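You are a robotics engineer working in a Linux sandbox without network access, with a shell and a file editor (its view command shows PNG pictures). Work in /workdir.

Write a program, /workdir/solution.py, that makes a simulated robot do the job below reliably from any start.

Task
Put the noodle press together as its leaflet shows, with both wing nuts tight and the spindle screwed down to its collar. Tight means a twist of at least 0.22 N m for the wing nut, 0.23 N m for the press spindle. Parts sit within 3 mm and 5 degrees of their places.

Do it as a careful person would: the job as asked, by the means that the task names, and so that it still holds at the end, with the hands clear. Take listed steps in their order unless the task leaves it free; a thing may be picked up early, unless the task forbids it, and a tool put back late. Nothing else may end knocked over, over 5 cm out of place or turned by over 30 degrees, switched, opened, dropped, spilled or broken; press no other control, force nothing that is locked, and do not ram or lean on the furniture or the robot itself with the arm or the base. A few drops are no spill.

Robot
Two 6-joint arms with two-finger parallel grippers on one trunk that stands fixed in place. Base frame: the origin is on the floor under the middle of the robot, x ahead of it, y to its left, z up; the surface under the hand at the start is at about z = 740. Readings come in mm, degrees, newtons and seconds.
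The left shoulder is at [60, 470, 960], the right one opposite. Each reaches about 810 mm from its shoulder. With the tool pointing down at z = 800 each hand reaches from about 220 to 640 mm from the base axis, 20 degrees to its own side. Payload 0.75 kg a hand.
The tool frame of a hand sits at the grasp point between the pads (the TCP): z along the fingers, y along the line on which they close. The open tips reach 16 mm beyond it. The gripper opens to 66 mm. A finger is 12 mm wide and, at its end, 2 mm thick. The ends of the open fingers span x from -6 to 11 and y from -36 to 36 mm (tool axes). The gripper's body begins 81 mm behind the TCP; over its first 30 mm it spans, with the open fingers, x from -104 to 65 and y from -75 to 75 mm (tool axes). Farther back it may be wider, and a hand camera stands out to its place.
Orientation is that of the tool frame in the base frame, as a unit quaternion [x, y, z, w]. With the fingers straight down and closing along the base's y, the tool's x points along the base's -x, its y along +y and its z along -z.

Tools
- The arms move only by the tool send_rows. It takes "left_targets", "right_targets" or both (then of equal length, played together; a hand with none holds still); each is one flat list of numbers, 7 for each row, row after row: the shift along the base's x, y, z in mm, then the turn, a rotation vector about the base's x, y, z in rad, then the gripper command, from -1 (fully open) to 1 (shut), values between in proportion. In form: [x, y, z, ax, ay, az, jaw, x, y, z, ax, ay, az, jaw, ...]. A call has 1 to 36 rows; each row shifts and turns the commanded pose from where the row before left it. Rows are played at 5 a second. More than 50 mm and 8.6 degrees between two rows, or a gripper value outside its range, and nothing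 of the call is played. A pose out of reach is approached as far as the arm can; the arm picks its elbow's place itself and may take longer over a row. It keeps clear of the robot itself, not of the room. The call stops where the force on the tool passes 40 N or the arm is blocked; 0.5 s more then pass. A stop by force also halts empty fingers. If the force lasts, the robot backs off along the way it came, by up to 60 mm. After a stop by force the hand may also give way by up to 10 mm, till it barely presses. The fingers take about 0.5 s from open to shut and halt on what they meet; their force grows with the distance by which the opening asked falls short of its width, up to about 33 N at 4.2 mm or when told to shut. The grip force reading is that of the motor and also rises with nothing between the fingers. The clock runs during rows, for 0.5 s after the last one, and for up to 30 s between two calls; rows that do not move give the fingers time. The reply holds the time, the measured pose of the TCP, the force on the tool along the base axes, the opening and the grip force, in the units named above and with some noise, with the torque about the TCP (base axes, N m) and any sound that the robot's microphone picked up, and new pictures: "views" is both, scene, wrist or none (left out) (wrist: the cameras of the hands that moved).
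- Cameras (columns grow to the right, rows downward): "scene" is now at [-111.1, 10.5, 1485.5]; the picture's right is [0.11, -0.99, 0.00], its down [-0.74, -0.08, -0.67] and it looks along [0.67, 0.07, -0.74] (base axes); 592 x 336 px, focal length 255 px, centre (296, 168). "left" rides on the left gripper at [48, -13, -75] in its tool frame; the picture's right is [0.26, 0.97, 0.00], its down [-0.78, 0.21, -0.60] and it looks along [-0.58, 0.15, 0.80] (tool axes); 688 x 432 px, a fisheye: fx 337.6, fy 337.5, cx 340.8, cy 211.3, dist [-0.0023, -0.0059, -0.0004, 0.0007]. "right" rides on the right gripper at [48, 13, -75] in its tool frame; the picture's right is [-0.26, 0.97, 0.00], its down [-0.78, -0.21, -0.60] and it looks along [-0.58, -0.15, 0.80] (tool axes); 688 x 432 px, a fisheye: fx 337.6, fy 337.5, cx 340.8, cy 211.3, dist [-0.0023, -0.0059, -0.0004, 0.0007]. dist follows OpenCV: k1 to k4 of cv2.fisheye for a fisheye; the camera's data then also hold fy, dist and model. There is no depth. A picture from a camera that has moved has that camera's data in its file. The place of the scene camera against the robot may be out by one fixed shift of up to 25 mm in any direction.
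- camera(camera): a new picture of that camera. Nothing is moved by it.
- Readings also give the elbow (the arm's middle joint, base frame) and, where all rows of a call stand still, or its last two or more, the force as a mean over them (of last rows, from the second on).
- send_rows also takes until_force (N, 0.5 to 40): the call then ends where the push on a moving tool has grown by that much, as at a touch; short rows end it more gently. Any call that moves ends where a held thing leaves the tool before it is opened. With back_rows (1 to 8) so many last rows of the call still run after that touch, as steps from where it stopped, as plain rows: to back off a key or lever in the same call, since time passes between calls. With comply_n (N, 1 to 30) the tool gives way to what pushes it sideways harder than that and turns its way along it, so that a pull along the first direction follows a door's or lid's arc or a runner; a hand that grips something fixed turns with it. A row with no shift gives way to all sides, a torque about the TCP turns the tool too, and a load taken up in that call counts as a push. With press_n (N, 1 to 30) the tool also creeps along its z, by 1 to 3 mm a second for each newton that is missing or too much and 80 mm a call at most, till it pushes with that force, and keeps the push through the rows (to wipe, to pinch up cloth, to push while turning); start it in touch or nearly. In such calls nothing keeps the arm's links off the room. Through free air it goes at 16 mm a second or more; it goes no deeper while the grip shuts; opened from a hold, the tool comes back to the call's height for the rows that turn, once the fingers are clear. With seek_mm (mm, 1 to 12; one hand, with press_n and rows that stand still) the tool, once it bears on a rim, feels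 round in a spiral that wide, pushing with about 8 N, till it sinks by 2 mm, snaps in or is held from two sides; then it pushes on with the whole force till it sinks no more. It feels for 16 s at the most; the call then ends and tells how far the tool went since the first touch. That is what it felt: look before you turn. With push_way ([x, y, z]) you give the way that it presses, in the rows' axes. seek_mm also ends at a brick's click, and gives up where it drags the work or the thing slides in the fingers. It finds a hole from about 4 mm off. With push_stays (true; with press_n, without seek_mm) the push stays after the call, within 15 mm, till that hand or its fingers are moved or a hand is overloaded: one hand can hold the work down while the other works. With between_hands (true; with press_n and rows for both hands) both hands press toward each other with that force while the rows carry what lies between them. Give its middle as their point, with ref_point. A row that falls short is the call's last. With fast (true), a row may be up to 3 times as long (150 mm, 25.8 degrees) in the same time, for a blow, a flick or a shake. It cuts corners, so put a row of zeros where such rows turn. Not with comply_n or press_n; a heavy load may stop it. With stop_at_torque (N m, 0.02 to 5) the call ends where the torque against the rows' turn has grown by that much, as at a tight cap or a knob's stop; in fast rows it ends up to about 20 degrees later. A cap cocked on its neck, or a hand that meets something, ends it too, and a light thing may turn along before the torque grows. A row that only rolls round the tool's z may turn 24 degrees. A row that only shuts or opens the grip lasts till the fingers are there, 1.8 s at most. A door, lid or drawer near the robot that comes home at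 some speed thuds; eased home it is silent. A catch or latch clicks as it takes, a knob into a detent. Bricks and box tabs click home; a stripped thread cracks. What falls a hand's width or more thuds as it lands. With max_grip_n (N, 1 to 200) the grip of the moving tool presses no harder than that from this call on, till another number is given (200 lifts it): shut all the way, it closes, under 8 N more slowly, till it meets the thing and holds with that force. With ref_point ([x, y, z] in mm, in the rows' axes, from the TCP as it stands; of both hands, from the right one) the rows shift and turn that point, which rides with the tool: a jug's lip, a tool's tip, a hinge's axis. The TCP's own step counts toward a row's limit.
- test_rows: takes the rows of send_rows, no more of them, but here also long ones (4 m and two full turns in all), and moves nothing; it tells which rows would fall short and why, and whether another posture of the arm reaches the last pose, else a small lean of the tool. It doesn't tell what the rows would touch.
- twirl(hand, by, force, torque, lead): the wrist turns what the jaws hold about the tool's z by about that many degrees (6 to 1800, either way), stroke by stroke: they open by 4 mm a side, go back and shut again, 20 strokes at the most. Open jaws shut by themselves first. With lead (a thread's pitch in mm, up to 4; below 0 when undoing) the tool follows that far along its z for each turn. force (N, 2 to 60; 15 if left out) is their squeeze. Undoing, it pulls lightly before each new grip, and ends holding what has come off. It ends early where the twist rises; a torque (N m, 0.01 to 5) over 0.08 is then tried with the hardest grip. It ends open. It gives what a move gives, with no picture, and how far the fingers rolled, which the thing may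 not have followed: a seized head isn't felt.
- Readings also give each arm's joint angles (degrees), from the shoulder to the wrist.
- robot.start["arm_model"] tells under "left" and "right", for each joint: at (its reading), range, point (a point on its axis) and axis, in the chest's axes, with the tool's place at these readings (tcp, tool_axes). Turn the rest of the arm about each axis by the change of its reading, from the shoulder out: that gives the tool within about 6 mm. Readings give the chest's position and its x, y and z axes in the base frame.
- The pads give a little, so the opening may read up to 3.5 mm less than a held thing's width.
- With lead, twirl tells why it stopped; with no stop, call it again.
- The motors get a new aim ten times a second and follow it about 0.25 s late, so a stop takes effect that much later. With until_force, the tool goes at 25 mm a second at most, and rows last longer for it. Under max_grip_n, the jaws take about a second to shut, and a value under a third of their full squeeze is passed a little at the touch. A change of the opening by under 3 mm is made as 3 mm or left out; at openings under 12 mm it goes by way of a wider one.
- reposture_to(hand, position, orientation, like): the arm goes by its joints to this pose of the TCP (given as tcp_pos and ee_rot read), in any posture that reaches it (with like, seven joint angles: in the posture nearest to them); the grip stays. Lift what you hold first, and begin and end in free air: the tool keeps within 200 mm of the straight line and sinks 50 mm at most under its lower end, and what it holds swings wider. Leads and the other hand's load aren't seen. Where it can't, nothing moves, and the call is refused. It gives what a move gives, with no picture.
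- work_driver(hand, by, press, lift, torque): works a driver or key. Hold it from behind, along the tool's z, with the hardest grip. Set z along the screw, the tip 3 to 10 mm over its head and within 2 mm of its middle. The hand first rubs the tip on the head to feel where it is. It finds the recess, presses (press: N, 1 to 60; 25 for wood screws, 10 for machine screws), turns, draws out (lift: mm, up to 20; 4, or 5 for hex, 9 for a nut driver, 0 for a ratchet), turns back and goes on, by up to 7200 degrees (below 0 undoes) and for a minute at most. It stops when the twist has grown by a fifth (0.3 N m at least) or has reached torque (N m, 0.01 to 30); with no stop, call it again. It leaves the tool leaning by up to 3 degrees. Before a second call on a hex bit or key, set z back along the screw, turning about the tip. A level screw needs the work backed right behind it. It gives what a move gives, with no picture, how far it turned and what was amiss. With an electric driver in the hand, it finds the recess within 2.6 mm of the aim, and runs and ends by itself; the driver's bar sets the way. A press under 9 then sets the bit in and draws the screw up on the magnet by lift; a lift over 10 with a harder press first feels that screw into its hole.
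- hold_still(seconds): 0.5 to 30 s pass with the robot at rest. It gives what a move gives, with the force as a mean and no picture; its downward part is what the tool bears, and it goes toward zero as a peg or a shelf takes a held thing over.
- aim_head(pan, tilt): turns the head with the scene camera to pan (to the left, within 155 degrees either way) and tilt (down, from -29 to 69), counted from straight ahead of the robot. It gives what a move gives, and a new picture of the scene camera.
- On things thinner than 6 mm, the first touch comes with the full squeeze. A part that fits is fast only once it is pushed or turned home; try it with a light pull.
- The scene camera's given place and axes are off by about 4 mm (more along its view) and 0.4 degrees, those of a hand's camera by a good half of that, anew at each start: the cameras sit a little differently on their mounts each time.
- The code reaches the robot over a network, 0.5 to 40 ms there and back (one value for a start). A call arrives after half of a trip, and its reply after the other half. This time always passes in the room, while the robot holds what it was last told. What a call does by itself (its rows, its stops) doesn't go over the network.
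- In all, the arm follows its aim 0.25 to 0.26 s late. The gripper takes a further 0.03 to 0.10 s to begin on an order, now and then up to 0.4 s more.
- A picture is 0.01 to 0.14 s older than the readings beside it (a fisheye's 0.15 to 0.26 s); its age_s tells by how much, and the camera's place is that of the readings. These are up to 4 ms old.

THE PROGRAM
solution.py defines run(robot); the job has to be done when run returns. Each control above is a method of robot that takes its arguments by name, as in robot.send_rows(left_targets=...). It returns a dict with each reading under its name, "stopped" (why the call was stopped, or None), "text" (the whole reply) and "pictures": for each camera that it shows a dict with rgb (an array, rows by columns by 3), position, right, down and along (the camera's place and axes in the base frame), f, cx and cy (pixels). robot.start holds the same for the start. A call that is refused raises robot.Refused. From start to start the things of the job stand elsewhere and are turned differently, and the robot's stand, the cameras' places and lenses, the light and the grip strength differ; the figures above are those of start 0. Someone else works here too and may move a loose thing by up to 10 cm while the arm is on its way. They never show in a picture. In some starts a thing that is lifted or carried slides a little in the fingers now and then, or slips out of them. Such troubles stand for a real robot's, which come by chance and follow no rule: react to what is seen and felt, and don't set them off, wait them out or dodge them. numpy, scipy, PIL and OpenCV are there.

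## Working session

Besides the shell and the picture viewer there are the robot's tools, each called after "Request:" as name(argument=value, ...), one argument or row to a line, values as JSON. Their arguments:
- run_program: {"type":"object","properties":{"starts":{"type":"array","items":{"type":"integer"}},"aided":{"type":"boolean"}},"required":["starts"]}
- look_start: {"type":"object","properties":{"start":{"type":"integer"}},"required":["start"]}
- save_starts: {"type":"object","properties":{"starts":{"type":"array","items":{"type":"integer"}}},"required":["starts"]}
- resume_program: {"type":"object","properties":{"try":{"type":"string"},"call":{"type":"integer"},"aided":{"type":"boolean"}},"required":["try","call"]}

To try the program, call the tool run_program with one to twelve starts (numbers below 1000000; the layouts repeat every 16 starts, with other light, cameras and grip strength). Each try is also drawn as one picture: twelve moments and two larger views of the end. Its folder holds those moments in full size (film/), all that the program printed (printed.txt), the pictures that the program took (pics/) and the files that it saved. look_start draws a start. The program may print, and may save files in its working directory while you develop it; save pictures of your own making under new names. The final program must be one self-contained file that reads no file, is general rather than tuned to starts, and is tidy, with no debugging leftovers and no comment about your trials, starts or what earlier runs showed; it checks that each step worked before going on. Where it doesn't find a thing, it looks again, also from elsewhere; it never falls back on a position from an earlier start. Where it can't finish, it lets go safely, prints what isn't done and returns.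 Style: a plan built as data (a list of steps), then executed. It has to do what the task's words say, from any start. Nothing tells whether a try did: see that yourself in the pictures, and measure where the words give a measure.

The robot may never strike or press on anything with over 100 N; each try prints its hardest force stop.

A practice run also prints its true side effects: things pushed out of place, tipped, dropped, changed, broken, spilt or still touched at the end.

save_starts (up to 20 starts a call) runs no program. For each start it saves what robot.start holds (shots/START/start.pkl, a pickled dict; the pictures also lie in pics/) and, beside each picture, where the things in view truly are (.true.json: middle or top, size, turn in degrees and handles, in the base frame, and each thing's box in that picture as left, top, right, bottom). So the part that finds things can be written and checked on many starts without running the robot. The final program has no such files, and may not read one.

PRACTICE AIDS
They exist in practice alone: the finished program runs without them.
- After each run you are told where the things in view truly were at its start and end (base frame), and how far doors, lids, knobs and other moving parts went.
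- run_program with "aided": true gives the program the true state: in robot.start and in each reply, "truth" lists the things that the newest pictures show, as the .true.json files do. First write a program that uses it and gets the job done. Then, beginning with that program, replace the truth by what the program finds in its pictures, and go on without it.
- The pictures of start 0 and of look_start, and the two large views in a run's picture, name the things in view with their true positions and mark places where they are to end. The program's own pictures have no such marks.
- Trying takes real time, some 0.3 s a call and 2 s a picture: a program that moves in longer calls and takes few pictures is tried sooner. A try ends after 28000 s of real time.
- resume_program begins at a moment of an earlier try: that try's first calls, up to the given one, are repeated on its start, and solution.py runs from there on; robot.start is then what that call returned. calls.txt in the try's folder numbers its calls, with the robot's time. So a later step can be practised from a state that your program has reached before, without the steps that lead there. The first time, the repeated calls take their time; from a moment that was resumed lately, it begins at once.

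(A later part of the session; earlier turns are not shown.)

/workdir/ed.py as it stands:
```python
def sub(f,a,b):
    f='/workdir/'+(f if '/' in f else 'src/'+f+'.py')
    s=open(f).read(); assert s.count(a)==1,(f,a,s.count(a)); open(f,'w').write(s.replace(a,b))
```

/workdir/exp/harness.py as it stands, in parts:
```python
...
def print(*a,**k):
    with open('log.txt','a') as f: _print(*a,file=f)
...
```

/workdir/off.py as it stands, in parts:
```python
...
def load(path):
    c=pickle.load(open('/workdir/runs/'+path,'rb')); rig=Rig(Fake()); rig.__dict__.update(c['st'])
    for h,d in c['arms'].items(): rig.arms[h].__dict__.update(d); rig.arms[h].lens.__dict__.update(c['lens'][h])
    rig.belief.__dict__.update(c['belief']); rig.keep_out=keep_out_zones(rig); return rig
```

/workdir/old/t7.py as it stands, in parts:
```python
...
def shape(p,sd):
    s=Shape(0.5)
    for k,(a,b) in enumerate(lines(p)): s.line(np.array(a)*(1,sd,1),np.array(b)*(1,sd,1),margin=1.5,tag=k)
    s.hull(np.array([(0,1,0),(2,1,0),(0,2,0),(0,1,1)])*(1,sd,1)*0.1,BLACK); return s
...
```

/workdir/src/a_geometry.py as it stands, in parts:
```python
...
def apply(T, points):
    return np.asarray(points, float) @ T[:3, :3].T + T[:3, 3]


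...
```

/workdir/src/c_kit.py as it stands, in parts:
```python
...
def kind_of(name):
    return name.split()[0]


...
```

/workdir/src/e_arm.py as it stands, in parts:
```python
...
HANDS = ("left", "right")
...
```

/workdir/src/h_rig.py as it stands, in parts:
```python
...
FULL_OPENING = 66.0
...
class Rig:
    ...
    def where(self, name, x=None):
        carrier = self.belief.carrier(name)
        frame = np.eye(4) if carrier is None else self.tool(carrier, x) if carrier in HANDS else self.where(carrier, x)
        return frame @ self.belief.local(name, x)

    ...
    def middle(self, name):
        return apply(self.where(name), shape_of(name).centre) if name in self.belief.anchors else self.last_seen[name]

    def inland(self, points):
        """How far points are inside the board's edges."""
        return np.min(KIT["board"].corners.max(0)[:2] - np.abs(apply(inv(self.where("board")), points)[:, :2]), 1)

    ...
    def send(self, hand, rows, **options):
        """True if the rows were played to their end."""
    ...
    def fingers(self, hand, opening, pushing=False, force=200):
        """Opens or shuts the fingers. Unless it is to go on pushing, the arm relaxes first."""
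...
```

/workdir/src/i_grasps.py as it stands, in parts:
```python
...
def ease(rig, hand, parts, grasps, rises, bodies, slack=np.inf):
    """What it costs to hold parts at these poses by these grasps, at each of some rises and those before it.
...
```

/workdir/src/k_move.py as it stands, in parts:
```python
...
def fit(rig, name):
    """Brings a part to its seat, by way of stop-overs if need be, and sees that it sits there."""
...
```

View /workdir/pics/a.png

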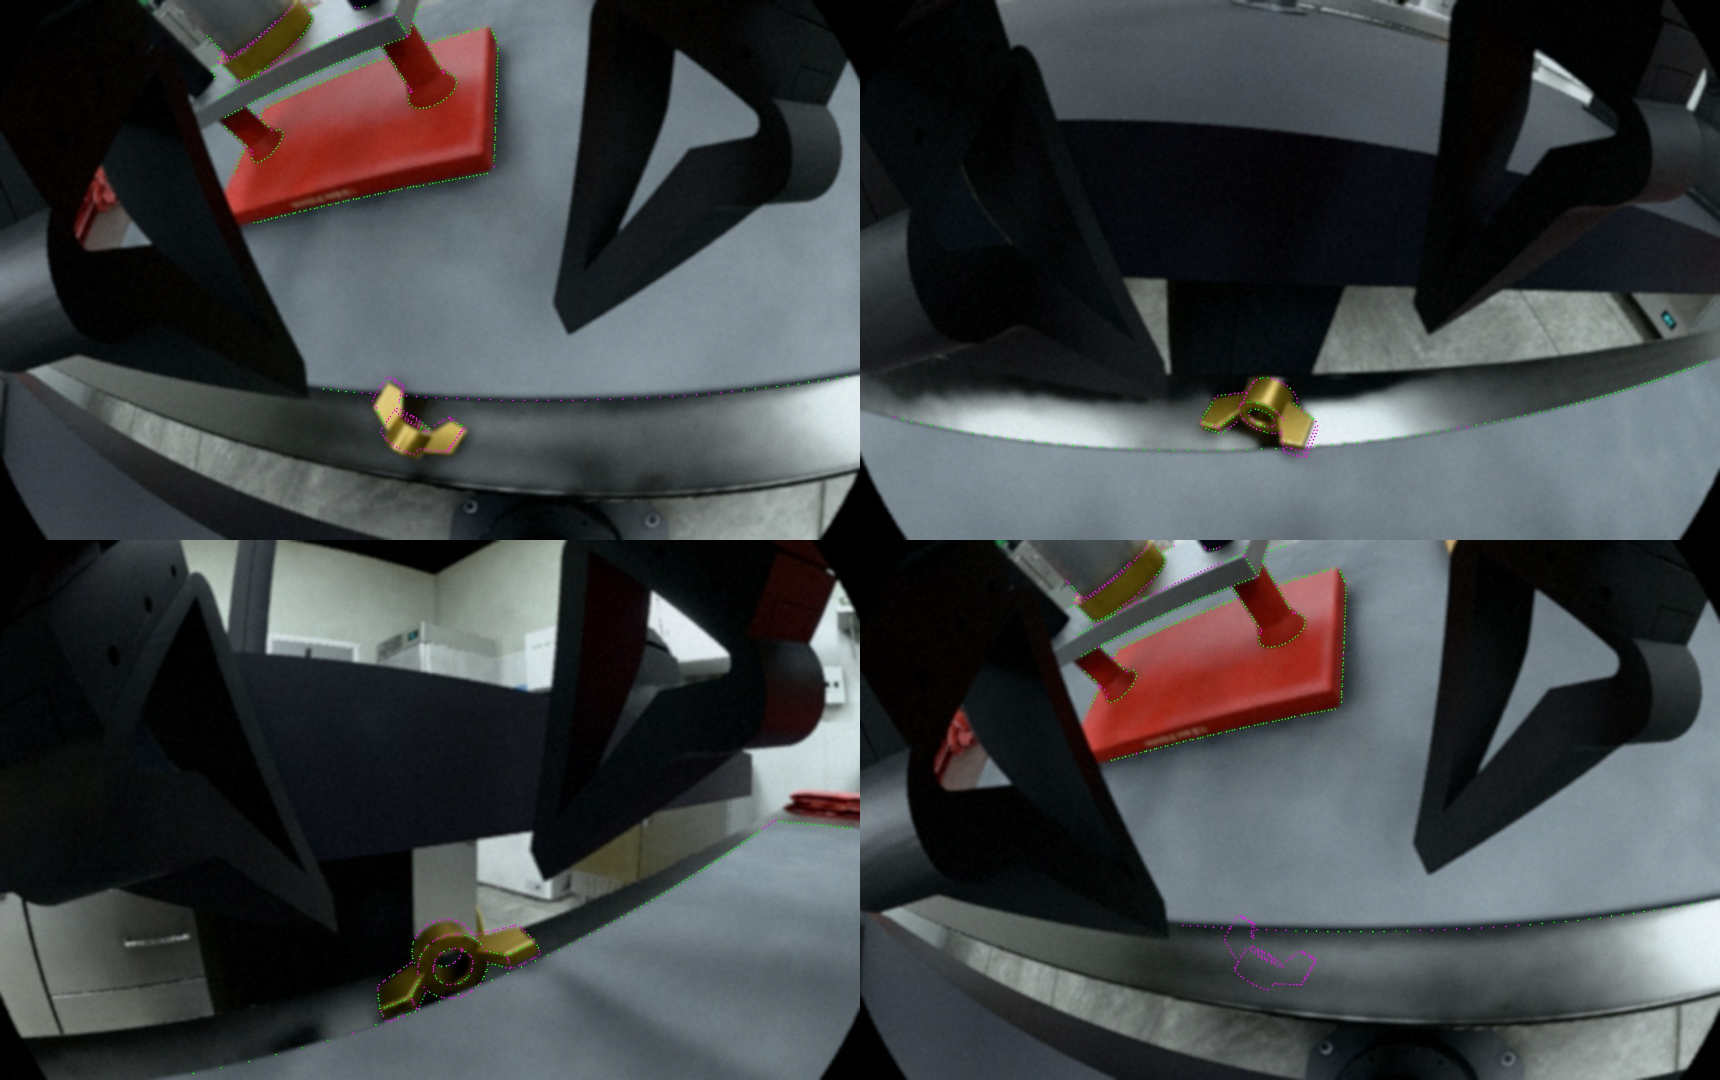

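```bash
cd /workdir && cat > t31.py <<'E'
import pickle,glob,sys,re,numpy as np
for d in sorted(glob.glob('runs/*')):
    if d[5:8]<sys.argv[1]: continue
    try: L=pickle.load(open(d+'/log.pkl','rb'))
    except Exception: continue
    out=[]; truth=None
    for i,(n,name,arg,r) in enumerate(L):
        if r.get('truth'): truth=r['truth']
        if arg.get('max_grip_n')==6:
            h='left' if 'left_targets' in arg else 'right'; p=np.array(r[h+'_tcp_pos'])
            t=sorted([t for t in truth or [] if t['name']=='wing nut'],key=lambda t:np.linalg.norm(p-t['centre']))
            s='#%d z%d:'%(n,t[0]['centre'][2] if t else 0)
            for k in range(i,min(i+3,len(L))):
                s+=' %s%.0f%s'%({6:'',12:'',200:'O',None:''}[L[k][2].get('max_grip_n')],L[k][3][h+'_gripper_width'],'!' if 'left the tool' in (L[k][3]['stopped'] or '') else '')
            for k in range(i+3,len(L)):
                if L[k][2].get('max_grip_n'): break
                if 'left the tool' in (L[k][3]['stopped'] or ''): s+=' slip+%d'%(k-i)
            out.append(s)
    if out: print(d[5:].replace('_start',':'),' | '.join(out))
E
python3 t31.py 038
```

```text
038:17 #340 z761: 40 39 39 | #471 z761: 14 13 13 | #493 z760: 39 39 39
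038:21 #343 z750: 14 13 13 | #365 z761: 40 39 39 | #510 z760: 40 39 39
038:22 #376 z761: 19 19 O42
038:27 #374 z750: 40 39 39 | #504 z761: 14 13 13 | #526 z760: 39 39 39
038:30 #329 z761: 39 39 39 | #498 z749: 34 23 O42 | #519 z749: 39 27 O42 | #541 z750: 15 15 14 | #568 z761: 39 39 39
039:35 #340 z749: 20! 20 20 | #363 z760: 40 40 40 | #494 z761: 39 39 39
039:38 #325 z760: 20 19 19 | #348 z761: 39 39 39 slip+21 | #492 z760: 34 34 34 | #514 z760: 20 14 14 | #534 z761: 39 39 39 slip+23
039:40 #325 z761: 15 15 15 | #348 z761: 39 39 39 | #485 z761: 40 40 39
039:44 #378 z760: 40 39 39 | #504 z760: 39 39 39
039:47 #332 z760: 40 39 39 slip+13 | #457 z749: 39 39 39
040:32 #328 z760: 40 39 39 | #472 z760: 40 39 39
040:52 #350 z761: 39 39 39 | #483 z760: 40 39 39
040:55 #331 z761: 34 34 34 | #353 z761: 39 39 39 | #493 z760: 40 40 40
040:61 #332 z760: 40 40 40 | #459 z760: 31 30 12! | #508 z748: 42 40 39
041:49 #570 z760: 40 39 39 | #613 z760: 39 39 39 | #650 z762: 14 14 14 | #672 z760: 40 39 39 | #700 z773: 40 39 39
041:57 #648 z761: 39 39 39 | #676 z749: 14 14 14 | #700 z761: 39 39 39 | #735 z760: 40 39 39 | #762 z760: 39 39 39 slip+17
043:65 #336 z760: 38 37 16 | #364 z761: 28 28 1 | #391 z761: 30 29 3 | #419 z760: 30 28 9 | #446 z760: 26 18 16 slip+3 | #474 z763: 40 40 39 | #608 z761: 17 13 12 | #630 z761: 40 39 39
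043:66 #1532 z761: 13 12 12 | #1559 z760: 39 39 39 | #1690 z760: 39 39 39
043:70 #338 z761: 16 16 16 | #364 z760: 40 39 39 | #713 z761: 34 34 34 | #736 z761: 14 14 14 | #758 z760: 39 39 39
043:73 #335 z760: 39 39 39 | #368 z763: 40 39 39 | #495 z760: 40 39 39
043:74 #329 z760: 40 39 39 | #515 z761: 40 39 39
044:74 #329 z760: 40 39 39
045:74 #329 z761: 40 39 39
047:74 #329 z760: 40 39 39 | #861 z760: 40 39 39
048:74 #330 z760: 40 40 39 slip+16
049:74 #330 z760: 40 39 39
050:82 #342 z761: 15 14 14 | #367 z761: 40 39 39 | #543 z761: 39 39 39
050:86 #416 z760: 19 19 19 | #439 z761: 39 39 39 | #469 z763: 40 39 39 | #664 z760: 40 39 39 | #687 z760: 40 39 39
050:89 #342 z760: 39 39 39 | #517 z761: 40 40 40
050:93 #392 z760: 40 39 39 | #564 z761: 12 12 12 | #587 z760: 40 40 40
050:94 #344 z761: 39 39 39 | #627 z751: 39 39 39
053:111 #325 z761: 40 39 39 | #499 z750: 34 O0! 52 | #605 z958: 38 O52 52 | #626 z958: 40 39 9!
053:112 #373 z760: 39 39 39 | #542 z761: 12 12 12 | #568 z760: 39 39 39
053:113 #345 z760: 40 39 39 | #520 z761: 15 14 14 | #543 z760: 40 39 39 slip+18
053:115 #361 z748: 40 39 39 | #384 z761: 40 39 39 | #563 z760: 40 39 39
053:119 #470 z761: 20 12! 12 | #496 z760: 39 39 39 slip+42 | #790 z760: 39 39 39
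053:122 #365 z760: 39 39 39 slip+42 | #739 z760: 40 39 39
```

```bash
cd /workdir && cat src/l_wrench.py; cat exp/n1.py; ls exp
```

```text
# ------------------------------------------------------------------- screwing
class Wrench:
    """Screws a wing nut or the spindle down: the two fingers are the pins of a wrench, which the tool's roll turns.

    That also works with the tool leaning, as it must at the far end of the arm's reach.
    """
    # loose, firm: the height on the part, once it is down, at which the pins bear, and their opening: to run it down and to tighten it;
    # depth: how far their tips reach past that height; clear, back: the opening and the retreat that free them for the way back;
    # wings: the part's axis that they push on; pitch and travel: of the thread; step: degrees for each row
    KINDS = {"nut": dict(loose=(9, 24), firm=(3.5, 21), depth=1.5, clear=34, back=33, wings=0, pitch=1.25, travel=7, step=7.2),
             "spindle": dict(loose=(75, 42), firm=(73, 42), depth=20.5, clear=42, back=52, wings=1, pitch=1.5, travel=8.5, step=4)}
    END, SWEEP, LIMIT = 125, 250, 170  # rolls: where a stroke ends, how long it is, and how far the wrist may go
    TIGHT = 0.39  # N m over the twist that it runs with; some is lost between fingers and wings, and more as the tool leans

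    def __init__(self, rig, name):
        self.rig, self.name = rig, name
        self.__dict__.update(self.KINDS[kind_of(name)])
        self.running = []  # the twist at the end of each free stroke
        self.overshoot = 0.0  # how much deeper than asked the pins come to rest
        self.height = self.loose[0]
        cost, self.hand, self.lean = min(self.stances(), key=lambda stance: stance[0])
        if not np.isfinite(cost):
            raise Setback("the %s is out of reach" % name)
        self.arm = rig.arms[self.hand]

    def point(self):
        return apply(seat_of(self.rig, self.name), (self.height - self.travel) * Z)

    def to_go(self):
        """How far the part was still up when it was last seen."""
        return self.rig.where(self.name)[2, 3] - seat_of(self.rig, self.name)[2, 3] + self.travel

    def postures(self, hand, lean, back, rolls):
        q = self.rig.belief.joints(hand, pose(self.point(), lean) @ pose((self.depth - 16.3 - back) * Z))
        return np.array([np.r_[q[:5], np.radians(roll)] for roll in rolls])

    def stances(self):
        """(cost, hand, the tool's lean) for all ways to stand over the part."""
        rig, rolls = self.rig, np.linspace(-self.END, self.END, 11)
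        bodies = rig.keep_out + rig.bodies([self.name])
        for hand in HANDS:
            out = unit((self.point() - shoulder(hand)) * [1, 1, 0])
            for tilt in range(0, 40, 2):
                lean = rot(np.cross(out, Z), tilt) @ np.c_[-out, np.cross(Z, out), -Z]
                q = np.vstack([self.postures(hand, lean, back, rolls) for back in (0, self.back + 15)])
                room = hand_clearance(*rig.belief.links(hand, q), self.clear, bodies).min()
                yield strain(q).max() + (tilt / 15) ** 2 + np.exp(-max(room, -3) / 3), hand, lean

    def posture(self, roll, back=0.0):
        return self.postures(self.hand, self.lean, back, [roll])[0]

    def tool(self, roll, back=0.0):
        return self.rig.belief.tool(self.hand, self.posture(roll, back))

    def rolled(self):
        return np.degrees(self.arm.aim[5])

    def off(self):
        """How far the pins are from where they should be."""
        return self.rig.tool(self.hand)[:3, 3] - self.tool(self.rolled())[:3, 3]

    def centred(self):
        return np.hypot(*self.off()[:2]) < 8

    def twist(self):
        return -np.array(self.rig.reply[self.hand + "_wrist_torque"]) @ self.rig.tool(self.hand)[:3, 2]

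    def load(self):
        """The twist over and above that of the free strokes."""
        return self.twist() - np.clip(np.median(self.running or [0.15]), 0.08, 0.22)

    def roll(self, to, step, **options):
        rolls = np.linspace(self.rolled(), to, 1 + max(1, int(np.ceil(abs(to - self.rolled()) / step))))[1:]
        return self.rig.play(self.hand, [np.r_[self.arm.aim[:5], np.radians(roll)] for roll in rolls], touching=True, **options)

    def across(self):
        """The roll at which the fingers stand on either side of the part's wings."""
        wings = self.rig.where(self.name)[:3, self.wings]
        return min(range(-150, 30, 5), key=lambda roll: abs(self.tool(roll)[:3, 1] @ wings))

    def approach(self):
        rig, hand = self.rig, self.hand
        self.arm.opening, self.height = FULL_OPENING, self.loose[0]
        go(rig, hand, self.tool(self.across(), self.back + 15), [self.tool(roll) for roll in np.linspace(-self.END, self.END, 7)])
        rig.anchor(hand)
        rig.belief.loosen(self.name, "pose", spread_of((0.3, 0.3, 0.5), (0.3, 0.3, 10)))
        rig.look(hand, self.name)
        self.arm.opening = self.clear
        rig.settle(hand, self.tool(self.across(), self.back), 1.5, 3, -self.lean[:, 2])

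    def engage(self, height, opening):
        """Brings the pins down between the wings. True if they got there."""
        rig, arm, self.height = self.rig, self.arm, height
        for _ in range(2):  # a call ends early when the part is felt to leave the fingers
            if rig.glide(self.hand, self.tool(self.rolled(), self.overshoot), 12.0, touching=True):
                arm.side, arm.opening = np.zeros(6), opening
                if rig.play(self.hand, [], still=2):
                    return arm.width < opening + 2.5 and self.centred() and self.off()[2] < 9
        return False

    def slacken(self, roll):
        """Rolls with the pins clear of the hub, so that they can't take the part back with them."""
        if self.arm.opening < self.loose[1]:
            self.arm.opening = self.loose[1] + 1
            self.rig.play(self.hand, [])
        self.roll(max(roll, -self.LIMIT), 12)

    def release(self):
        """Takes the pins off the wings, and up."""
        self.slacken(self.rolled() - 24)
        self.arm.opening = self.clear
        for _ in range(3):
            if self.rig.glide(self.hand, self.tool(self.rolled(), self.back), 14.0, touching=True):
                break

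    def stroke(self):
        """Turns to the end of the stroke, in pieces so that a pin that catches can't drag the press. True if the part ran freely."""
        for roll in np.arange(self.END, self.rolled() + 20, -60)[::-1]:
            if not (self.roll(roll, self.step, stop_at_torque=0.16) and self.centred() and self.load() < 0.16):
                return False
        self.running.append(self.twist())
        return True

    def run_down(self):
        """Turns the part stroke by stroke. True if it stopped with the pins still on its wings."""
        for _ in range(int(2 * self.travel / self.pitch) + 6):
            engaged = self.engage(*self.loose)
            self.overshoot = np.clip(self.overshoot - 0.3 * self.off()[2], -4, 7)
            if not (engaged and self.stroke()):
                return engaged and self.centred()
            self.release()
            self.roll(self.END - self.SWEEP, 22)
            self.arm.bias[:5] += 0.3 * (self.arm.aim - self.arm.q)[:5]
        return False

    def tighten(self, contact):
        """Sets the pins deep, and turns on in small steps from about the roll where they meet the wings. True if the part became tight."""
        for _ in range(4):  # leaning pins climb up the wings, and are then set anew
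            self.slacken(contact - 18)
            if not self.engage(*self.firm):
                break
            deep, loads = self.off()[2], [0, 0]
            while self.off()[2] < deep + 4 and self.centred():
                self.roll(self.rolled() + (1 if loads[-1] > 0.15 else 2), 2)
                loads.append(self.load())
                if np.mean(loads[-2:]) > self.TIGHT * (1 + 0.6 * np.hypot(*self.lean[:2, 2])):
                    return True
                if self.rolled() > min(contact + (25 if max(loads[-2:]) < 0.1 else 70), self.LIMIT):
                    return False
            contact = self.rolled()
        return False

    def run(self):
        """True if the part became tight; False if the pins lost it on the way."""
        self.approach()
        tight = self.to_go() < 1.5 and self.engage(*self.loose) and self.tighten(self.across() + 45)
        if not tight:
            self.arm.opening = self.clear
            tight = self.run_down() and self.tighten(self.rolled())
        self.release()
        self.rig.glide(self.hand, self.tool(self.rolled(), self.back + 20), 12.0)
        self.rig.jolted()
        return tight


def screw(rig, name):
    """Puts a nut or the spindle on its thread, screws it tight, and sees that it is all the way down."""
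    fit(rig, name)
    wrench = Wrench(rig, name)
    for _ in range(8):
        if wrench.run():
            break
        fit(rig, name)
    else:
        raise Setback("the %s didn't become tight" % name)
    if not seen_in_seat(rig, name) or wrench.to_go() > 1.5:
        raise Setback("the %s is tight, but not down" % name)
def main(robot):
    rig=Rig(robot); steps(rig,0,2); rnd=np.random.default_rng(int(abs(rig.where('board')[0,3]*100)))
    _f=Rig.fingers; mode={}
    def fingers(self,hand,opening,pushing=False,force=200):
        if opening==0 and mode['gentle']:
            _f(self,hand,0,pushing,6); mode['w1']=self.arms[hand].width
            if self.arms[hand].width<8: return
        _f(self,hand,opening,pushing,force); mode['w2']=self.arms[hand].width if opening==0 else mode.get('w2')
    Rig.fingers=fingers
    out=[]
    for k in range(10):
        name=('nut left','nut right')[k%2]; mode.update(gentle=rnd.random()<0.5,w1=0,w2=0)
        try:
            locate(rig,name); how=handling(name); T=rig.where(name)
            if k<2: plan=plan_carry(rig,name)
            else:
                costs=taking_costs(rig,name,rig.keep_out+rig.bodies([name])); hand=min(HANDS,key=lambda h:costs[h].min()); c=costs[hand].min(0)-how.grasps['cost']*0.5
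                tilts=np.array([angle_between((T@how.likes[s]@g['tool'])[:3,2],-Z) for s,g in zip(costs[hand].argmin(0),how.grasps)])
                want=rnd.choice([0,10,20,35,50]); c=c+np.abs(tilts-want)/10+0.6*rnd.random(len(c)); j=c.argmin()
                plan=Carry(c[j],name,hand,T@how.likes[costs[hand][:,j].argmin()],how.grasps[j],T)
            G=plan.start@plan.grasp['tool']; g=plan.grasp['tool']; pt=apply(g,PAD)
            s='T%d z%.0f up%.0f roll%+.0f | w%.0f y%+.0f tilt%.0f lean%.0f incl%+.0f skew%.0f %s'%(k,rig.middle(name)[2],angle_between(T[:3,2],Z),90-angle_between(T[:3,0],Z),plan.grasp['width'],pt[1],angle_between(G[:3,2],-Z),angle_between(g[:3,2],-Z),np.sign(G[:3,1]@T[:3,0])*(90-angle_between(G[:3,1],Z)),min(angle_between(g[:3,1],X),angle_between(g[:3,1],-X)),'gentle' if mode['gentle'] else 'full')
            try:
                take(rig,plan); want=rig.grip(plan.hand); check_grip(rig,plan.hand)
                s+=' OK w%.1f/%.1f off %s'%(mode['w1'],mode['w2'],ps(pose(-PAD)@rig.grip(plan.hand)@plan.grasp['tool']@pose(PAD)))
                put_away(rig,plan.hand)
            except Setback as e:
                s+=' FAIL w%.1f/%.1f %s'%(mode['w1'],mode['w2'] or 0,str(e)[:25]); recover(rig)
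            print('TRIAL',s); out.append('F' if 'FAIL' in s else 'o')
        except Setback as e:
            print('TRIAL',k,'setback',e); out.append('S'); recover(rig)
    say(''.join(out))
cstack.py
drop.py
e10.py
e11.py
e12.py
e13.py
e14.py
e15.py
e16.py
e17.py
e18.py
e19.py
e2.py
e20.py
e21.py
e22.py
e23.py
e3.py
e4.py
e5.py
e6.py
e7.py
e8.py
e9.py
f1.py
full.py
harness.py
ledge.py
lib0.py
n1.py
s1.py
stack.py
w3.py
w4.py
w5.py
w6.py
```

```bash
cd /workdir && python3 - <<'E'
from ed import sub
sub('h_rig','''        arm.opening = float(np.clip(opening, 0, FULL_OPENING))
        self.send(hand, rows + arm.rows([arm.aim] * 2), max_grip_n=force)
''','''        arm.opening = float(np.clip(opening, 0, FULL_OPENING))
        if opening:  # a light grip has to stay light until it is open
            self.send(hand, rows + arm.rows([arm.aim] * 2))
            rows = []
        self.send(hand, rows + arm.rows([arm.aim] * 2), max_grip_n=force)
''')
sub('k_move','''    if kind_of(plan.name) != "nut":
        rig.fingers(plan.hand, 0, pushing=not plan.grasp["fits"])
    else:
        rig.fingers(plan.hand, 0, pushing=True, force=6)
        if plan.grasp["fits"] and arm.width < width - 0.5:
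            return False
        rig.fingers(plan.hand, 0, pushing=True, force=12)
''','''    if kind_of(plan.name) != "nut":
        rig.fingers(plan.hand, 0, pushing=not plan.grasp["fits"])
    else:
        rig.fingers(plan.hand, 0, pushing=True, force=6)
        if plan.grasp["fits"] and arm.width < width - 0.5:
            return False
        if plan.grasp["fits"] or arm.width < 17:
            rig.fingers(plan.hand, 0, pushing=True, force=12)
''')
sub('k_move','''    A nut is held lightly, and by its wings only if they lie square between the pads: else it would shoot out.
''','''    A nut is held lightly, and a little harder only if its wings or its hub lie square between the pads: else it would shoot out.
''')
sub('i_grasps','''    parts = rig.where(name) @ how.likes

    def costs_of(grasps):
        before = grasps.copy()
        before["tool"] = grasps["first"]
        costs = {hand: ease(rig, hand, parts, before, rises, bodies)[-1] + grasps["cost"] for hand in HANDS}
''','''    parts = rig.where(name) @ how.likes
    by_hub = kind_of(name) == "nut" and rig.inland(rig.middle(name)[None])[0] < 15  # from there, it could jump off the bench

    def costs_of(grasps):
        before = grasps.copy()
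        before["tool"] = grasps["first"]
        costs = {hand: ease(rig, hand, parts, before, rises, bodies)[-1] + grasps["cost"] + 8 * by_hub * grasps["fits"] for hand in HANDS}
''')
sub('k_look','''    if kind_of(name) == "nut" and min(gaps, default=np.inf) < 3 and (fit.support < 100 or min(gaps) < -5):
        return False  # a corner of something else that is yellow
''','''    if kind_of(name) == "nut" and min(gaps, default=np.inf) < 3 and (fit.support < 100 or min(gaps) < -5):
        return False  # a corner of something else that is yellow
    if any(body is shape and np.linalg.norm(apply(T - fit.pose, shape.centre)) < 12 for body, T in fit.others):
        return False  # its twin
''')
E
grep -n "def apply" -A4 src/a_geometry.py; cat src/j_search.py src/j_layout.py
```

```text
41:def apply(T, points):
42-    return np.asarray(points, float) @ T[:3, :3].T + T[:3, 3]
43-
44-
45-def shifted(T, by):


# ------------------------------------------------------------ finding things
def yawed(turns, step, period=360):
    return [rot(Z, yaw) @ R for R in turns for yaw in np.arange(0, period, step)]


LIES = {  # the ways in which each kind of thing may lie
    "base": yawed([UPRIGHT], 10, 180), "stand": yawed([UPRIGHT], 10),
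    "cradle": yawed([UPRIGHT, rot(Y, 90)], 10, 180), "bar": yawed([UPRIGHT, rot(Y, 90)], 10, 180),
    "die": [UPRIGHT, OVER] + yawed([rot(X, 22)], 45),
    "barrel": [UPRIGHT] + yawed([ON_SIDE], 15, 180), "piston": [UPRIGHT] + yawed([ON_SIDE], 15, 180),
    "sleeve": [UPRIGHT] + yawed([ON_SIDE], 12, 180), "spindle": yawed([rot(Y, 93)], 15) + yawed([UPRIGHT, OVER], 20, 180),
    "nut": yawed([UPRIGHT], 20, 180) + yawed([ON_SIDE @ rot(Z, roll) for roll in (-15, 15)], 20)}


def propped_lies(name):
    """The ways in which a part may lean on other things after a fall."""
    rolls = range(0, 180, 36) if handling(name).turns == 2 else [0]
    return yawed([rot(X, tilt) @ rot(Z, roll) for tilt in range(20, 180, 24) for roll in rolls], 24)


def merit(fit):
    return fit.support - 0.3 * fit.expected


def sightings(view, shape, turns, level, floor, others, count=4):
    """The likeliest poses of a shape in a view, with their blur in mm. It lies on a floor at about this level."""
    eye, colour = view.pose[:3, 3], shape.colour
    scale = view.focal[0] / (1.2 * max(eye[2] - level, 100))
    blur = min((2, 4, 8), key=lambda b: abs(np.log(20 * b / (shape.radius * scale))))
    tile = min(30 * blur, 72)
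    pixels = np.stack(np.meshgrid(*(np.arange(tile / 2, size + tile / 4, tile) for size in view.size)), -1).reshape(-1, 2)
    steps = np.linspace(-tile / 2, tile / 2, 1 + int(tile / 1.4 / blur))
    grid = np.stack(np.meshgrid(steps, steps), -1).reshape(-1, 2)
    found = []
    for pixel in pixels:
        rays = view.rays(np.vstack([pixel, pixel + grid]))
        if rays[:, 2].max() > -0.25:
            continue
        places = eye + rays * (level + shape.centre[2] / 2 - eye[2]) / rays[:, 2:]
        heights = floor(places[1:])
        usable = np.isfinite(heights) & view.inside(pixel + grid)
        if colour in (RED, YELLOW):
            usable &= sample(view.patches(colour, 3 * blur), (pixel + grid)[None])[0] > 0.1
        if not usable.any():
            continue
        middle = np.r_[places[1:][usable, :2].mean(0), heights[usable].max()]
        moves = np.c_[places[1:, :2], heights][usable] - middle
        for R in turns:
            T = resting(shape, R, middle)
            edges = Edges(view, [(shape, T)], others, 1.5 * blur)
            if len(edges) > 8:
                shifts = np.tensordot(moves, edges.motion(pose(middle))[..., :3], (1, 2))
                score = (edges.coarse_scores(shifts, blur) - 0.2 * edges.weight.sum()) * blur
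                found.append((score.max(), shifted(T, moves[score.argmax()])))
    chosen = []
    for _, T in sorted(found, key=lambda f: -f[0])[:20 * count]:
        near = [np.linalg.norm(apply(T, shape.centre) - apply(C, shape.centre)) < 0.5 * shape.radius for C in chosen]
        if sum(near) < 2 and len(chosen) < count:
            chosen.append(T)
    return [(T, blur / scale) for T in chosen]


def fit_near(views, shape, T, spread, others, tries=2):
    return Fit(views, [(shape, T)], pose(apply(T, shape.centre)), spread, others).search(tries)


def gaps_to(bodies, points):
    return np.min([body.distance(apply(inv(T), points), hollow=True) for body, T in bodies] or [np.inf], 0)


def hunt(views, name, floors, others, askew=0.1, lies=None):
    """Fits of a thing that lies somewhere in the views, best first. With askew = 1 it may be propped up on something."""
    shape, fits = shape_of(name), []
    for view, floor in product(views, floors):
        for T, blur in sightings(view, shape, lies or LIES[kind_of(name)], *floor, others):
            spread = spread_of((blur + 3 * askew, blur + 3 * askew, 6 * askew), np.array([0, 0, 4]) + askew * min(12, 400 / shape.radius))
            fit = fit_near([view], shape, T, spread, others)
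            if fit.share > 0.25 and np.mean(gaps_to(others, apply(fit.pose, shape.inner[:200])) < 1) < 0.5:
                fits.append(fit_near(views, shape, fit.pose, spread, others))
    return sorted(fits, key=merit, reverse=True)


def grounded(shape, T, supports):
    """A fitted pose, levelled if it nearly is, and let down (or up) onto what is just under it."""
    for axis in T[:3, :3].T:
        if np.hypot(*axis[:2]) * shape.radius < 2.5:
            T = about(apply(T, shape.centre), align(axis, np.sign(axis[2]) * Z)) @ T
            break
    points = apply(T, shape.samples[shape.samples[:, 7] == 0, :3] if shape.solids[0][0] == "drum" else shape.corners)
    for rise in np.arange(-6, 8, 0.25):
        if gaps_to(supports, points + rise * Z).min() > 0:
            return shifted(T, rise * Z) if rise > -6 else T
    return T


def seat_mark(views, T):
    """How plainly the views show the round, bluish steel seat on top of a piston at T. Below 0, that end is seen to be bare."""
    circle, marks = spins(24)[:, :3, 0], []
    centres = np.array([[(x, y, 58)] for x in range(-4, 5) for y in range(-4, 5)])
    for view in views:
        to_eye = view.pose[:3, 3] - apply(T, 58 * Z)
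        if unit(to_eye) @ T[:3, 2] > 0.45 and np.linalg.norm(to_eye) < 280 and view.inside(view.project(apply(T, 58 * Z)), 20):
            inner, outer = (sample(view.rgb, view.project(apply(T, centres + radius * circle))) for radius in (6, 9.5))
            step = np.median(np.log((outer + 5) / (inner + 5)), 1)
            mark = np.max(step[:, 0] - step[:, 2] + 0.3 * np.abs(step.mean(1))) - 0.028
            marks.append(max(mark, 0) if np.median(outer.max(-1)) > 240 else mark)  # glare may hide it
    return max(marks, default=0.0)


# ---------------------------------------------------------------- the bench
BOARD_TOP, TABLE_TOP = 752.0, 740.0
SEATS = {  # where each part ends, from the middle of the base's underside
    "cradle": (0, 0, 75), "die": (0, 0, 81), "barrel": (0, 0, 91.5), "piston": (0, 0, 91.5),
    "sleeve left": (0, ROD, 89), "sleeve right": (0, -ROD, 89), "bar": (0, 0, 179),
    "nut left": (0, ROD, 202), "nut right": (0, -ROD, 202), "spindle": (0, 0, 165.5)}
ON_STAND = {"sleeve left": (0, 58, 10), "sleeve right": (0, 8, 10), "spindle": (0, -50, 10)}
BENCH = (  # what loose parts lie on: a thing, the corners of a level patch in its frame, and that patch's height over the board
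    ("board", (-198, -560), (220, 540), -12), ("board", (-170, -370), (170, 370), 0),
    ("stand", (-35, -75), (35, 75), 10), ("base", (-60, -105), (60, 105), 18.4))
STOREYS = (("cradle", (-31, -88), (31, 88), 89), ("bar", (-16, -88), (16, 88), 195))  # where on the press a slipped part may land
OVERLOOKS = (  # two sets of points on the board, over which the hands see all of the bench
    ((0, 400, 0), (0, 210, 0), (-90, 20, 0), (-20, -330, 0), (70, -110, 0)),
    ((70, 430, 0), (-110, 330, 0), (90, 110, 0), (-120, -170, 0), (50, -400, 0)))


def seat_of(rig, name):
    return rig.where("base") @ pose(SEATS[name])


def floors_of(rig, name, near=None, reach=80):
    """Where a part is looked for: levels, each with a function that gives the exact height at some points, or nan beyond its bounds."""

    def heights(patches, points):
        found = np.full(len(points), np.nan)
        for frame, low, high, height in patches:
            local = apply(frame, points)[:, :2]
            found[np.all((local > low) & (local < high), 1)] = BOARD_TOP + height
        return found if near is None else np.where(np.linalg.norm((points - near)[:, :2], axis=1) < reach, found, np.nan)

    levels = {0: [patch for patch in BENCH if patch[0] in rig.belief.anchors]}
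    if name in rig.last_seen:
        levels.update({patch[-1]: [patch] for patch in STOREYS if is_fitted(rig, patch[0])})
    return [(BOARD_TOP + level, partial(heights, [(inv(rig.where(thing)), *rest) for thing, *rest in patches]))
            for level, patches in levels.items()]


def is_fitted(rig, name):
    return name in rig.belief.anchors and rig.belief.carrier(name) == "base"


def keep_out_zones(rig):
    """The table, the robot's own deck and arm mounts, the leaflet behind all of the kit, and what lies left of the board."""
    board = rig.where("board")
    far = max(185, *(apply(inv(board) @ T, shape.corners)[:, 0].max() for shape, T in rig.bodies()))
    leaflet = Shape().hull(np.array([(far + x, y, z) for y in (-300, 340) for x, z in ((0, -12), (215, -12), (65, 260), (215, 260))]), WHITE)
    heap = Shape().drum(95, -12, 135, RED, (167, 530))
    zones = [(block((-300, -1200, 640), (1200, 1200, TABLE_TOP)), np.eye(4)), (block((-300, -620, 640), (180, 620, 840)), np.eye(4)),
             (leaflet, board), (heap, board)]
    return zones + [(block((-75, -75, -130), (75, 75, 50)), pose(shoulder(hand))) for hand in HANDS]
```

```bash
cd /workdir && awk '/=== STEP 1 /{p=1} /=== STEP 2 /{p=0} p' runs/053_start119/log.txt | grep -v "settle\|^ #[0-9]* look [a-z]* | base [^|]*| board [^|]*$" | cut -c1-170 | head -40
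```

```text
=== STEP 1 find the parts
    hunt stand -17/0.26[ 566 -269  751] -81/0.11[ 608 -311  753] (5s)
    hunt stand -5/0.29[ 566 -269  749] -32/0.24[ 566 -268  752] (6s)
    hunt stand -52/0.17[ 566 -268  752] -52/0.17[ 566 -268  752] 
    examine stand False 
    hunt stand 33/0.37[ 565 -268  750] 2/0.30[ 565 -268  750] (5s)
    hunt stand -17/0.26[ 566 -268  751] -37/0.21[ 566 -268  753] 
    examine stand False 
 [1 #46 the stand is nowhere to be seen]
Setback at 'find the parts': the stand is nowhere to be seen.
    hunt stand 27/0.35[ 566 -269  750] -56/0.18[ 567 -308  753] (5s)
    lay stand at[ 577 -266  775] t0 err[ 0.5 -1.3  0.2] y-90 t0 dz1.7 
    hunt bar 231/0.64[465 213 750] -121/0.08[ 513 -165  768] (9s)
    lay bar at[479 216 760] t0 err[ 1.6 -0.   0.2] y82 t0 dz2.0 
    hunt cradle 443/0.70[379 237 751] -217/0.05[ 482 -133  783] (19s)
    lay cradle at[393 241 762] t2 err[0.9 0.5 3. ] y-90 t0 dz4.2 
    hunt die 140/0.48[573 141 750] -126/0.13[568 129 759] (4s)
    lay die at[586 143 764] t0 err[ 2.  -0.6  0.1] y167 t0 dz2.5 
    hunt barrel 158/0.75[605 231 750] -68/0.11[ 519 -143  776] (12s)
    lay barrel at[619 234 790] t0 err[ 2.4 -0.4  0.7] y-153 t0 dz1.7 
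    hunt piston 78/0.66[537 270 751] -38/0.14[555 -51 772] (9s)
    lay piston at[551 274 781] t0 err[ 2.6 -0.4 -0. ] y-177 t0 dz1.0 
    hunt nut left 30/0.40[ 462 -277  760] 13/0.34[ 463 -277  760] (8s)
    lay nut left at[ 478 -285  761] t90 err[ 0.1 -0.6  0.2] y25 t90 dz0.8 
    hunt nut right 1/0.30[ 465 -276  759] -40/0.12[ 476 -277  761] (7s)
    hunt nut right -29/0.14[ 474 -277  760] -29/0.14[ 474 -277  760] (7s)
    hunt nut right 6/0.32[ 462 -278  759] 6/0.32[ 462 -278  759] (3s)
    examine nut right False (4s)
    hunt nut right 2/0.30[ 641 -108  759] -16/0.19[ 467 -272  759] (6s)
    hunt nut right 47/0.50[ 643 -110  759] 47/0.49[ 643 -110  759] 
    lay nut right at[ 667 -109  761] t90 err[ 0.6 -0.5  0.2] y85 t90 dz2.6 
    examine nut right True 
=== END 1 True 345 s sim 422 real
CHECKPOINT 02 call 88 clock 365.7
```

```bash
cd /workdir && cat dshots.py off.py; grep -h "hunt stand" runs/0[45]*/log.txt | awk '{print $3}' | cut -d'[' -f1 | tr '\n' ' '; ls runs/053_start119/ov0[0-4]*
```

```text
import pickle,glob,time
exec(''.join(open(f).read() for f in sorted(glob.glob('/workdir/src/*.py'))))
np.set_printoptions(precision=1,suppress=True,linewidth=200)
H=open('/workdir/exp/harness.py').read(); exec(H[H.index('NAMES='):H.index('DEV=')])
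def load(run):
    out=[]
    for s in pickle.load(open('/workdir/runs/%s/shots.pkl'%run,'rb')):
        v=View(s['picture']); v.pose=s['pose']; v.owner=s['owner']; v.tag=s['tag']; v.truth=s['truth']; v.blockers=[]
        for h,((fore,tool),w) in s['arms'].items():
            upper=pose(shoulder(h),align(Z,fore[:3,3]-shoulder(h)))
            v.blockers+=[(sh,T,2.5) for sh,T in hand_bodies(tool,w)+[(LINK,fore),(LINK,upper)] if h!=v.owner or sh in FINGERS.values()]
        out.append(v)
    return out
def drawn(v,bodies,sc=1,box=None):
    im=cv2.resize(np.clip(v.rgb,0,255).astype('uint8')[...,::-1],None,fx=sc,fy=sc,interpolation=cv2.INTER_CUBIC)
    if bodies:
        e=Edges(v,bodies,step=3.0/max(sc/1.5,1))
        for p in e.uv: cv2.circle(im,tuple(int(x) for x in np.rint((p+0.5)*sc-0.5)),0 if sc<2 else 1,(0,255,0),-1)
    if box is not None:
        u,r=box; im=cv2.getRectSubPix(im,(int(2*r*sc),)*2,tuple(map(float,(u+0.5)*sc)))
    return im if v.owner=='scene' else im[::-1,::-1].copy()
def sheet(ims,cols,path='/workdir/pics/a.png'):
    Hh,W=max(i.shape[0] for i in ims),max(i.shape[1] for i in ims); ims=[np.pad(i,((0,Hh-i.shape[0]),(0,W-i.shape[1]),(0,0))) for i in ims]
    while len(ims)%cols: ims.append(0*ims[0])
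    cv2.imwrite(path,np.vstack([np.hstack(ims[i:i+cols]) for i in range(0,len(ims),cols)]))
def truths(V):
    tt={}; nuts=[]
    for v in V:
        tt.update({k:x for k,x in truth_things(v.truth).items() if not k.startswith('nut')})
        for t in v.truth:
            if t['name']=='wing nut':
                nuts=[n for n in nuts if np.linalg.norm(np.array(t['centre'])-n['centre'])>15]+[t]
    B=tt['base'][1]
    def floor(p):
        q=np.abs(apply(inv(B),p)); return np.where((q[:,0]<170)&(q[:,1]<370),752.,np.where((q[:,0]<230)&(q[:,1]<480),740.,np.nan))
    return tt,nuts,B,floor
import json
def run_views(run):
    """(call, view with the read pose, reply) for each picture of a run"""
    L=pickle.load(open('/workdir/runs/%s/log.pkl'%run,'rb')); files=[f for f in sorted(glob.glob('/workdir/runs/%s/pics/*.png'%run)) if '/000_' not in f]; metas=[json.load(open(f[:-3]+'json')) for f in files]; out=[]
    for n,nm,a,r in L:
        for h,p in r.get('pictures',{}).items():
            k=min(range(len(files)),key=lambda k:np.abs(np.array(metas[k]['position'])-p['position']).sum())
            v=View(dict(p,rgb=cv2.imread(files[k])[...,::-1])); v.owner=h; v.truth=r.get('truth',[])
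            v.blockers=[(sh,T,4) for sh,T in hand_bodies(pose(r[h+'_tcp_pos'],Rotation.from_quat(r[h+'_ee_rot']).as_matrix()),r[h+'_gripper_width'])[1:]] if h!='scene' else []
            out.append((n,v,r))
    return out
def shots(run,only=None):
    """views of a run in the belief's world (new format)"""
    files=[f for f in sorted(glob.glob('/workdir/runs/%s/pics/*.png'%run)) if '/000_' not in f]; metas=[json.load(open(f[:-3]+'json')) for f in files]; out={}
    for s in pickle.load(open('/workdir/runs/%s/shots.pkl'%run,'rb')):
        if only and s['n'] not in only: continue
        p=s['picture']; k=min(range(len(files)),key=lambda k:np.abs(np.array(metas[k]['position'])-p['position']).sum()+50*np.abs(np.array(metas[k]['along'])-p['along']).sum()+0.001*abs(int(files[k].split('/')[-1][:3] if files[k].split('/')[-1][3]=='_' else files[k].split('/')[-1][:4])-s['n']))
        v=View(dict(p,rgb=cv2.imread(files[k])[...,::-1])); v.pose=s['pose']; v.owner=s['owner']; v.truth=s['truth']; v.blockers=[]; v.things=s['things']; v.world=s['world']; v.file=files[k]; v.n=s['n']
        for h,((fore,tool),w) in s['arms'].items():
            upper=pose(shoulder(h),align(Z,fore[:3,3]-shoulder(h)))
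            v.blockers+=[(sh,T,2.5) for sh,T in hand_bodies(tool,w)+[(LINK,fore),(LINK,upper)] if h!=v.owner or sh in FINGERS.values()]
        out[s['n']]=v
    return out
def crop(v,p,r=60,size=240,bodies=()):
    im=drawn(v,bodies,2,(v.project(np.array(p,float)),r)); im=cv2.resize(im,(size,size),interpolation=cv2.INTER_CUBIC); cv2.putText(im,str(v.n),(3,14),0,0.5,(0,255,0),1); return im
"""offline helper: load src + harness, restore a checkpoint without a robot"""
import glob,pickle,os
G=globals()
exec(''.join(open(f).read() for f in sorted(glob.glob('/workdir/src/*.py')))+open('/workdir/exp/harness.py').read(),G)
import os
if os.environ.get("V"): print=_print
else:
    _quiet=lambda *a,**k: None if a and isinstance(a[0],str) and a[0].startswith("   ") and not a[0].strip() else _print(*a,**k)
    print=_quiet
class Fake:
    Refused=RuntimeError
    def __init__(s): s.start=pickle.load(open('/workdir/shots/0/start.pkl','rb'))
def load(path):
    c=pickle.load(open('/workdir/runs/'+path,'rb')); rig=Rig(Fake()); rig.__dict__.update(c['st'])
    for h,d in c['arms'].items(): rig.arms[h].__dict__.update(d); rig.arms[h].lens.__dict__.update(c['lens'][h])
    rig.belief.__dict__.update(c['belief']); rig.keep_out=keep_out_zones(rig); return rig
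25/0.35 82/0.47 51/0.43 66/0.44 94/0.52 88/0.48 89/0.46 72/0.45 55/0.44 86/0.50 68/0.44 94/0.49 114/0.55 21/0.34 90/0.51 64/0.44 67/0.46 97/0.49 126/0.56 10/0.32 105/0.54 29/0.37 120/0.57 78/0.46 84/0.46 62/0.43 -10/0.28 69/0.45 58/0.43 94/0.47 59/0.44 84/0.47 12/0.32 66/0.44 57/0.43 35/0.37 85/0.49 36/0.38 53/0.40 22/0.35 83/0.47 47/0.39 72/0.47 89/0.48 73/0.44 34/0.37 -17/0.26 -5/0.29 -52/0.17 33/0.37 -17/0.26 27/0.35 110/0.55 runs/053_start119/ov005.jpg
runs/053_start119/ov008.jpg
runs/053_start119/ov011.jpg
runs/053_start119/ov013.jpg
runs/053_start119/ov016.jpg
runs/053_start119/ov019.jpg
runs/053_start119/ov021.jpg
runs/053_start119/ov023.jpg
runs/053_start119/ov025.jpg
runs/053_start119/ov027.jpg
runs/053_start119/ov030.jpg
runs/053_start119/ov032.jpg
runs/053_start119/ov034.jpg
runs/053_start119/ov037.jpg
runs/053_start119/ov040.jpg
runs/053_start119/ov042.jpg
runs/053_start119/ov044.jpg
runs/053_start119/ov046.jpg
runs/053_start119/ov049.jpg
```

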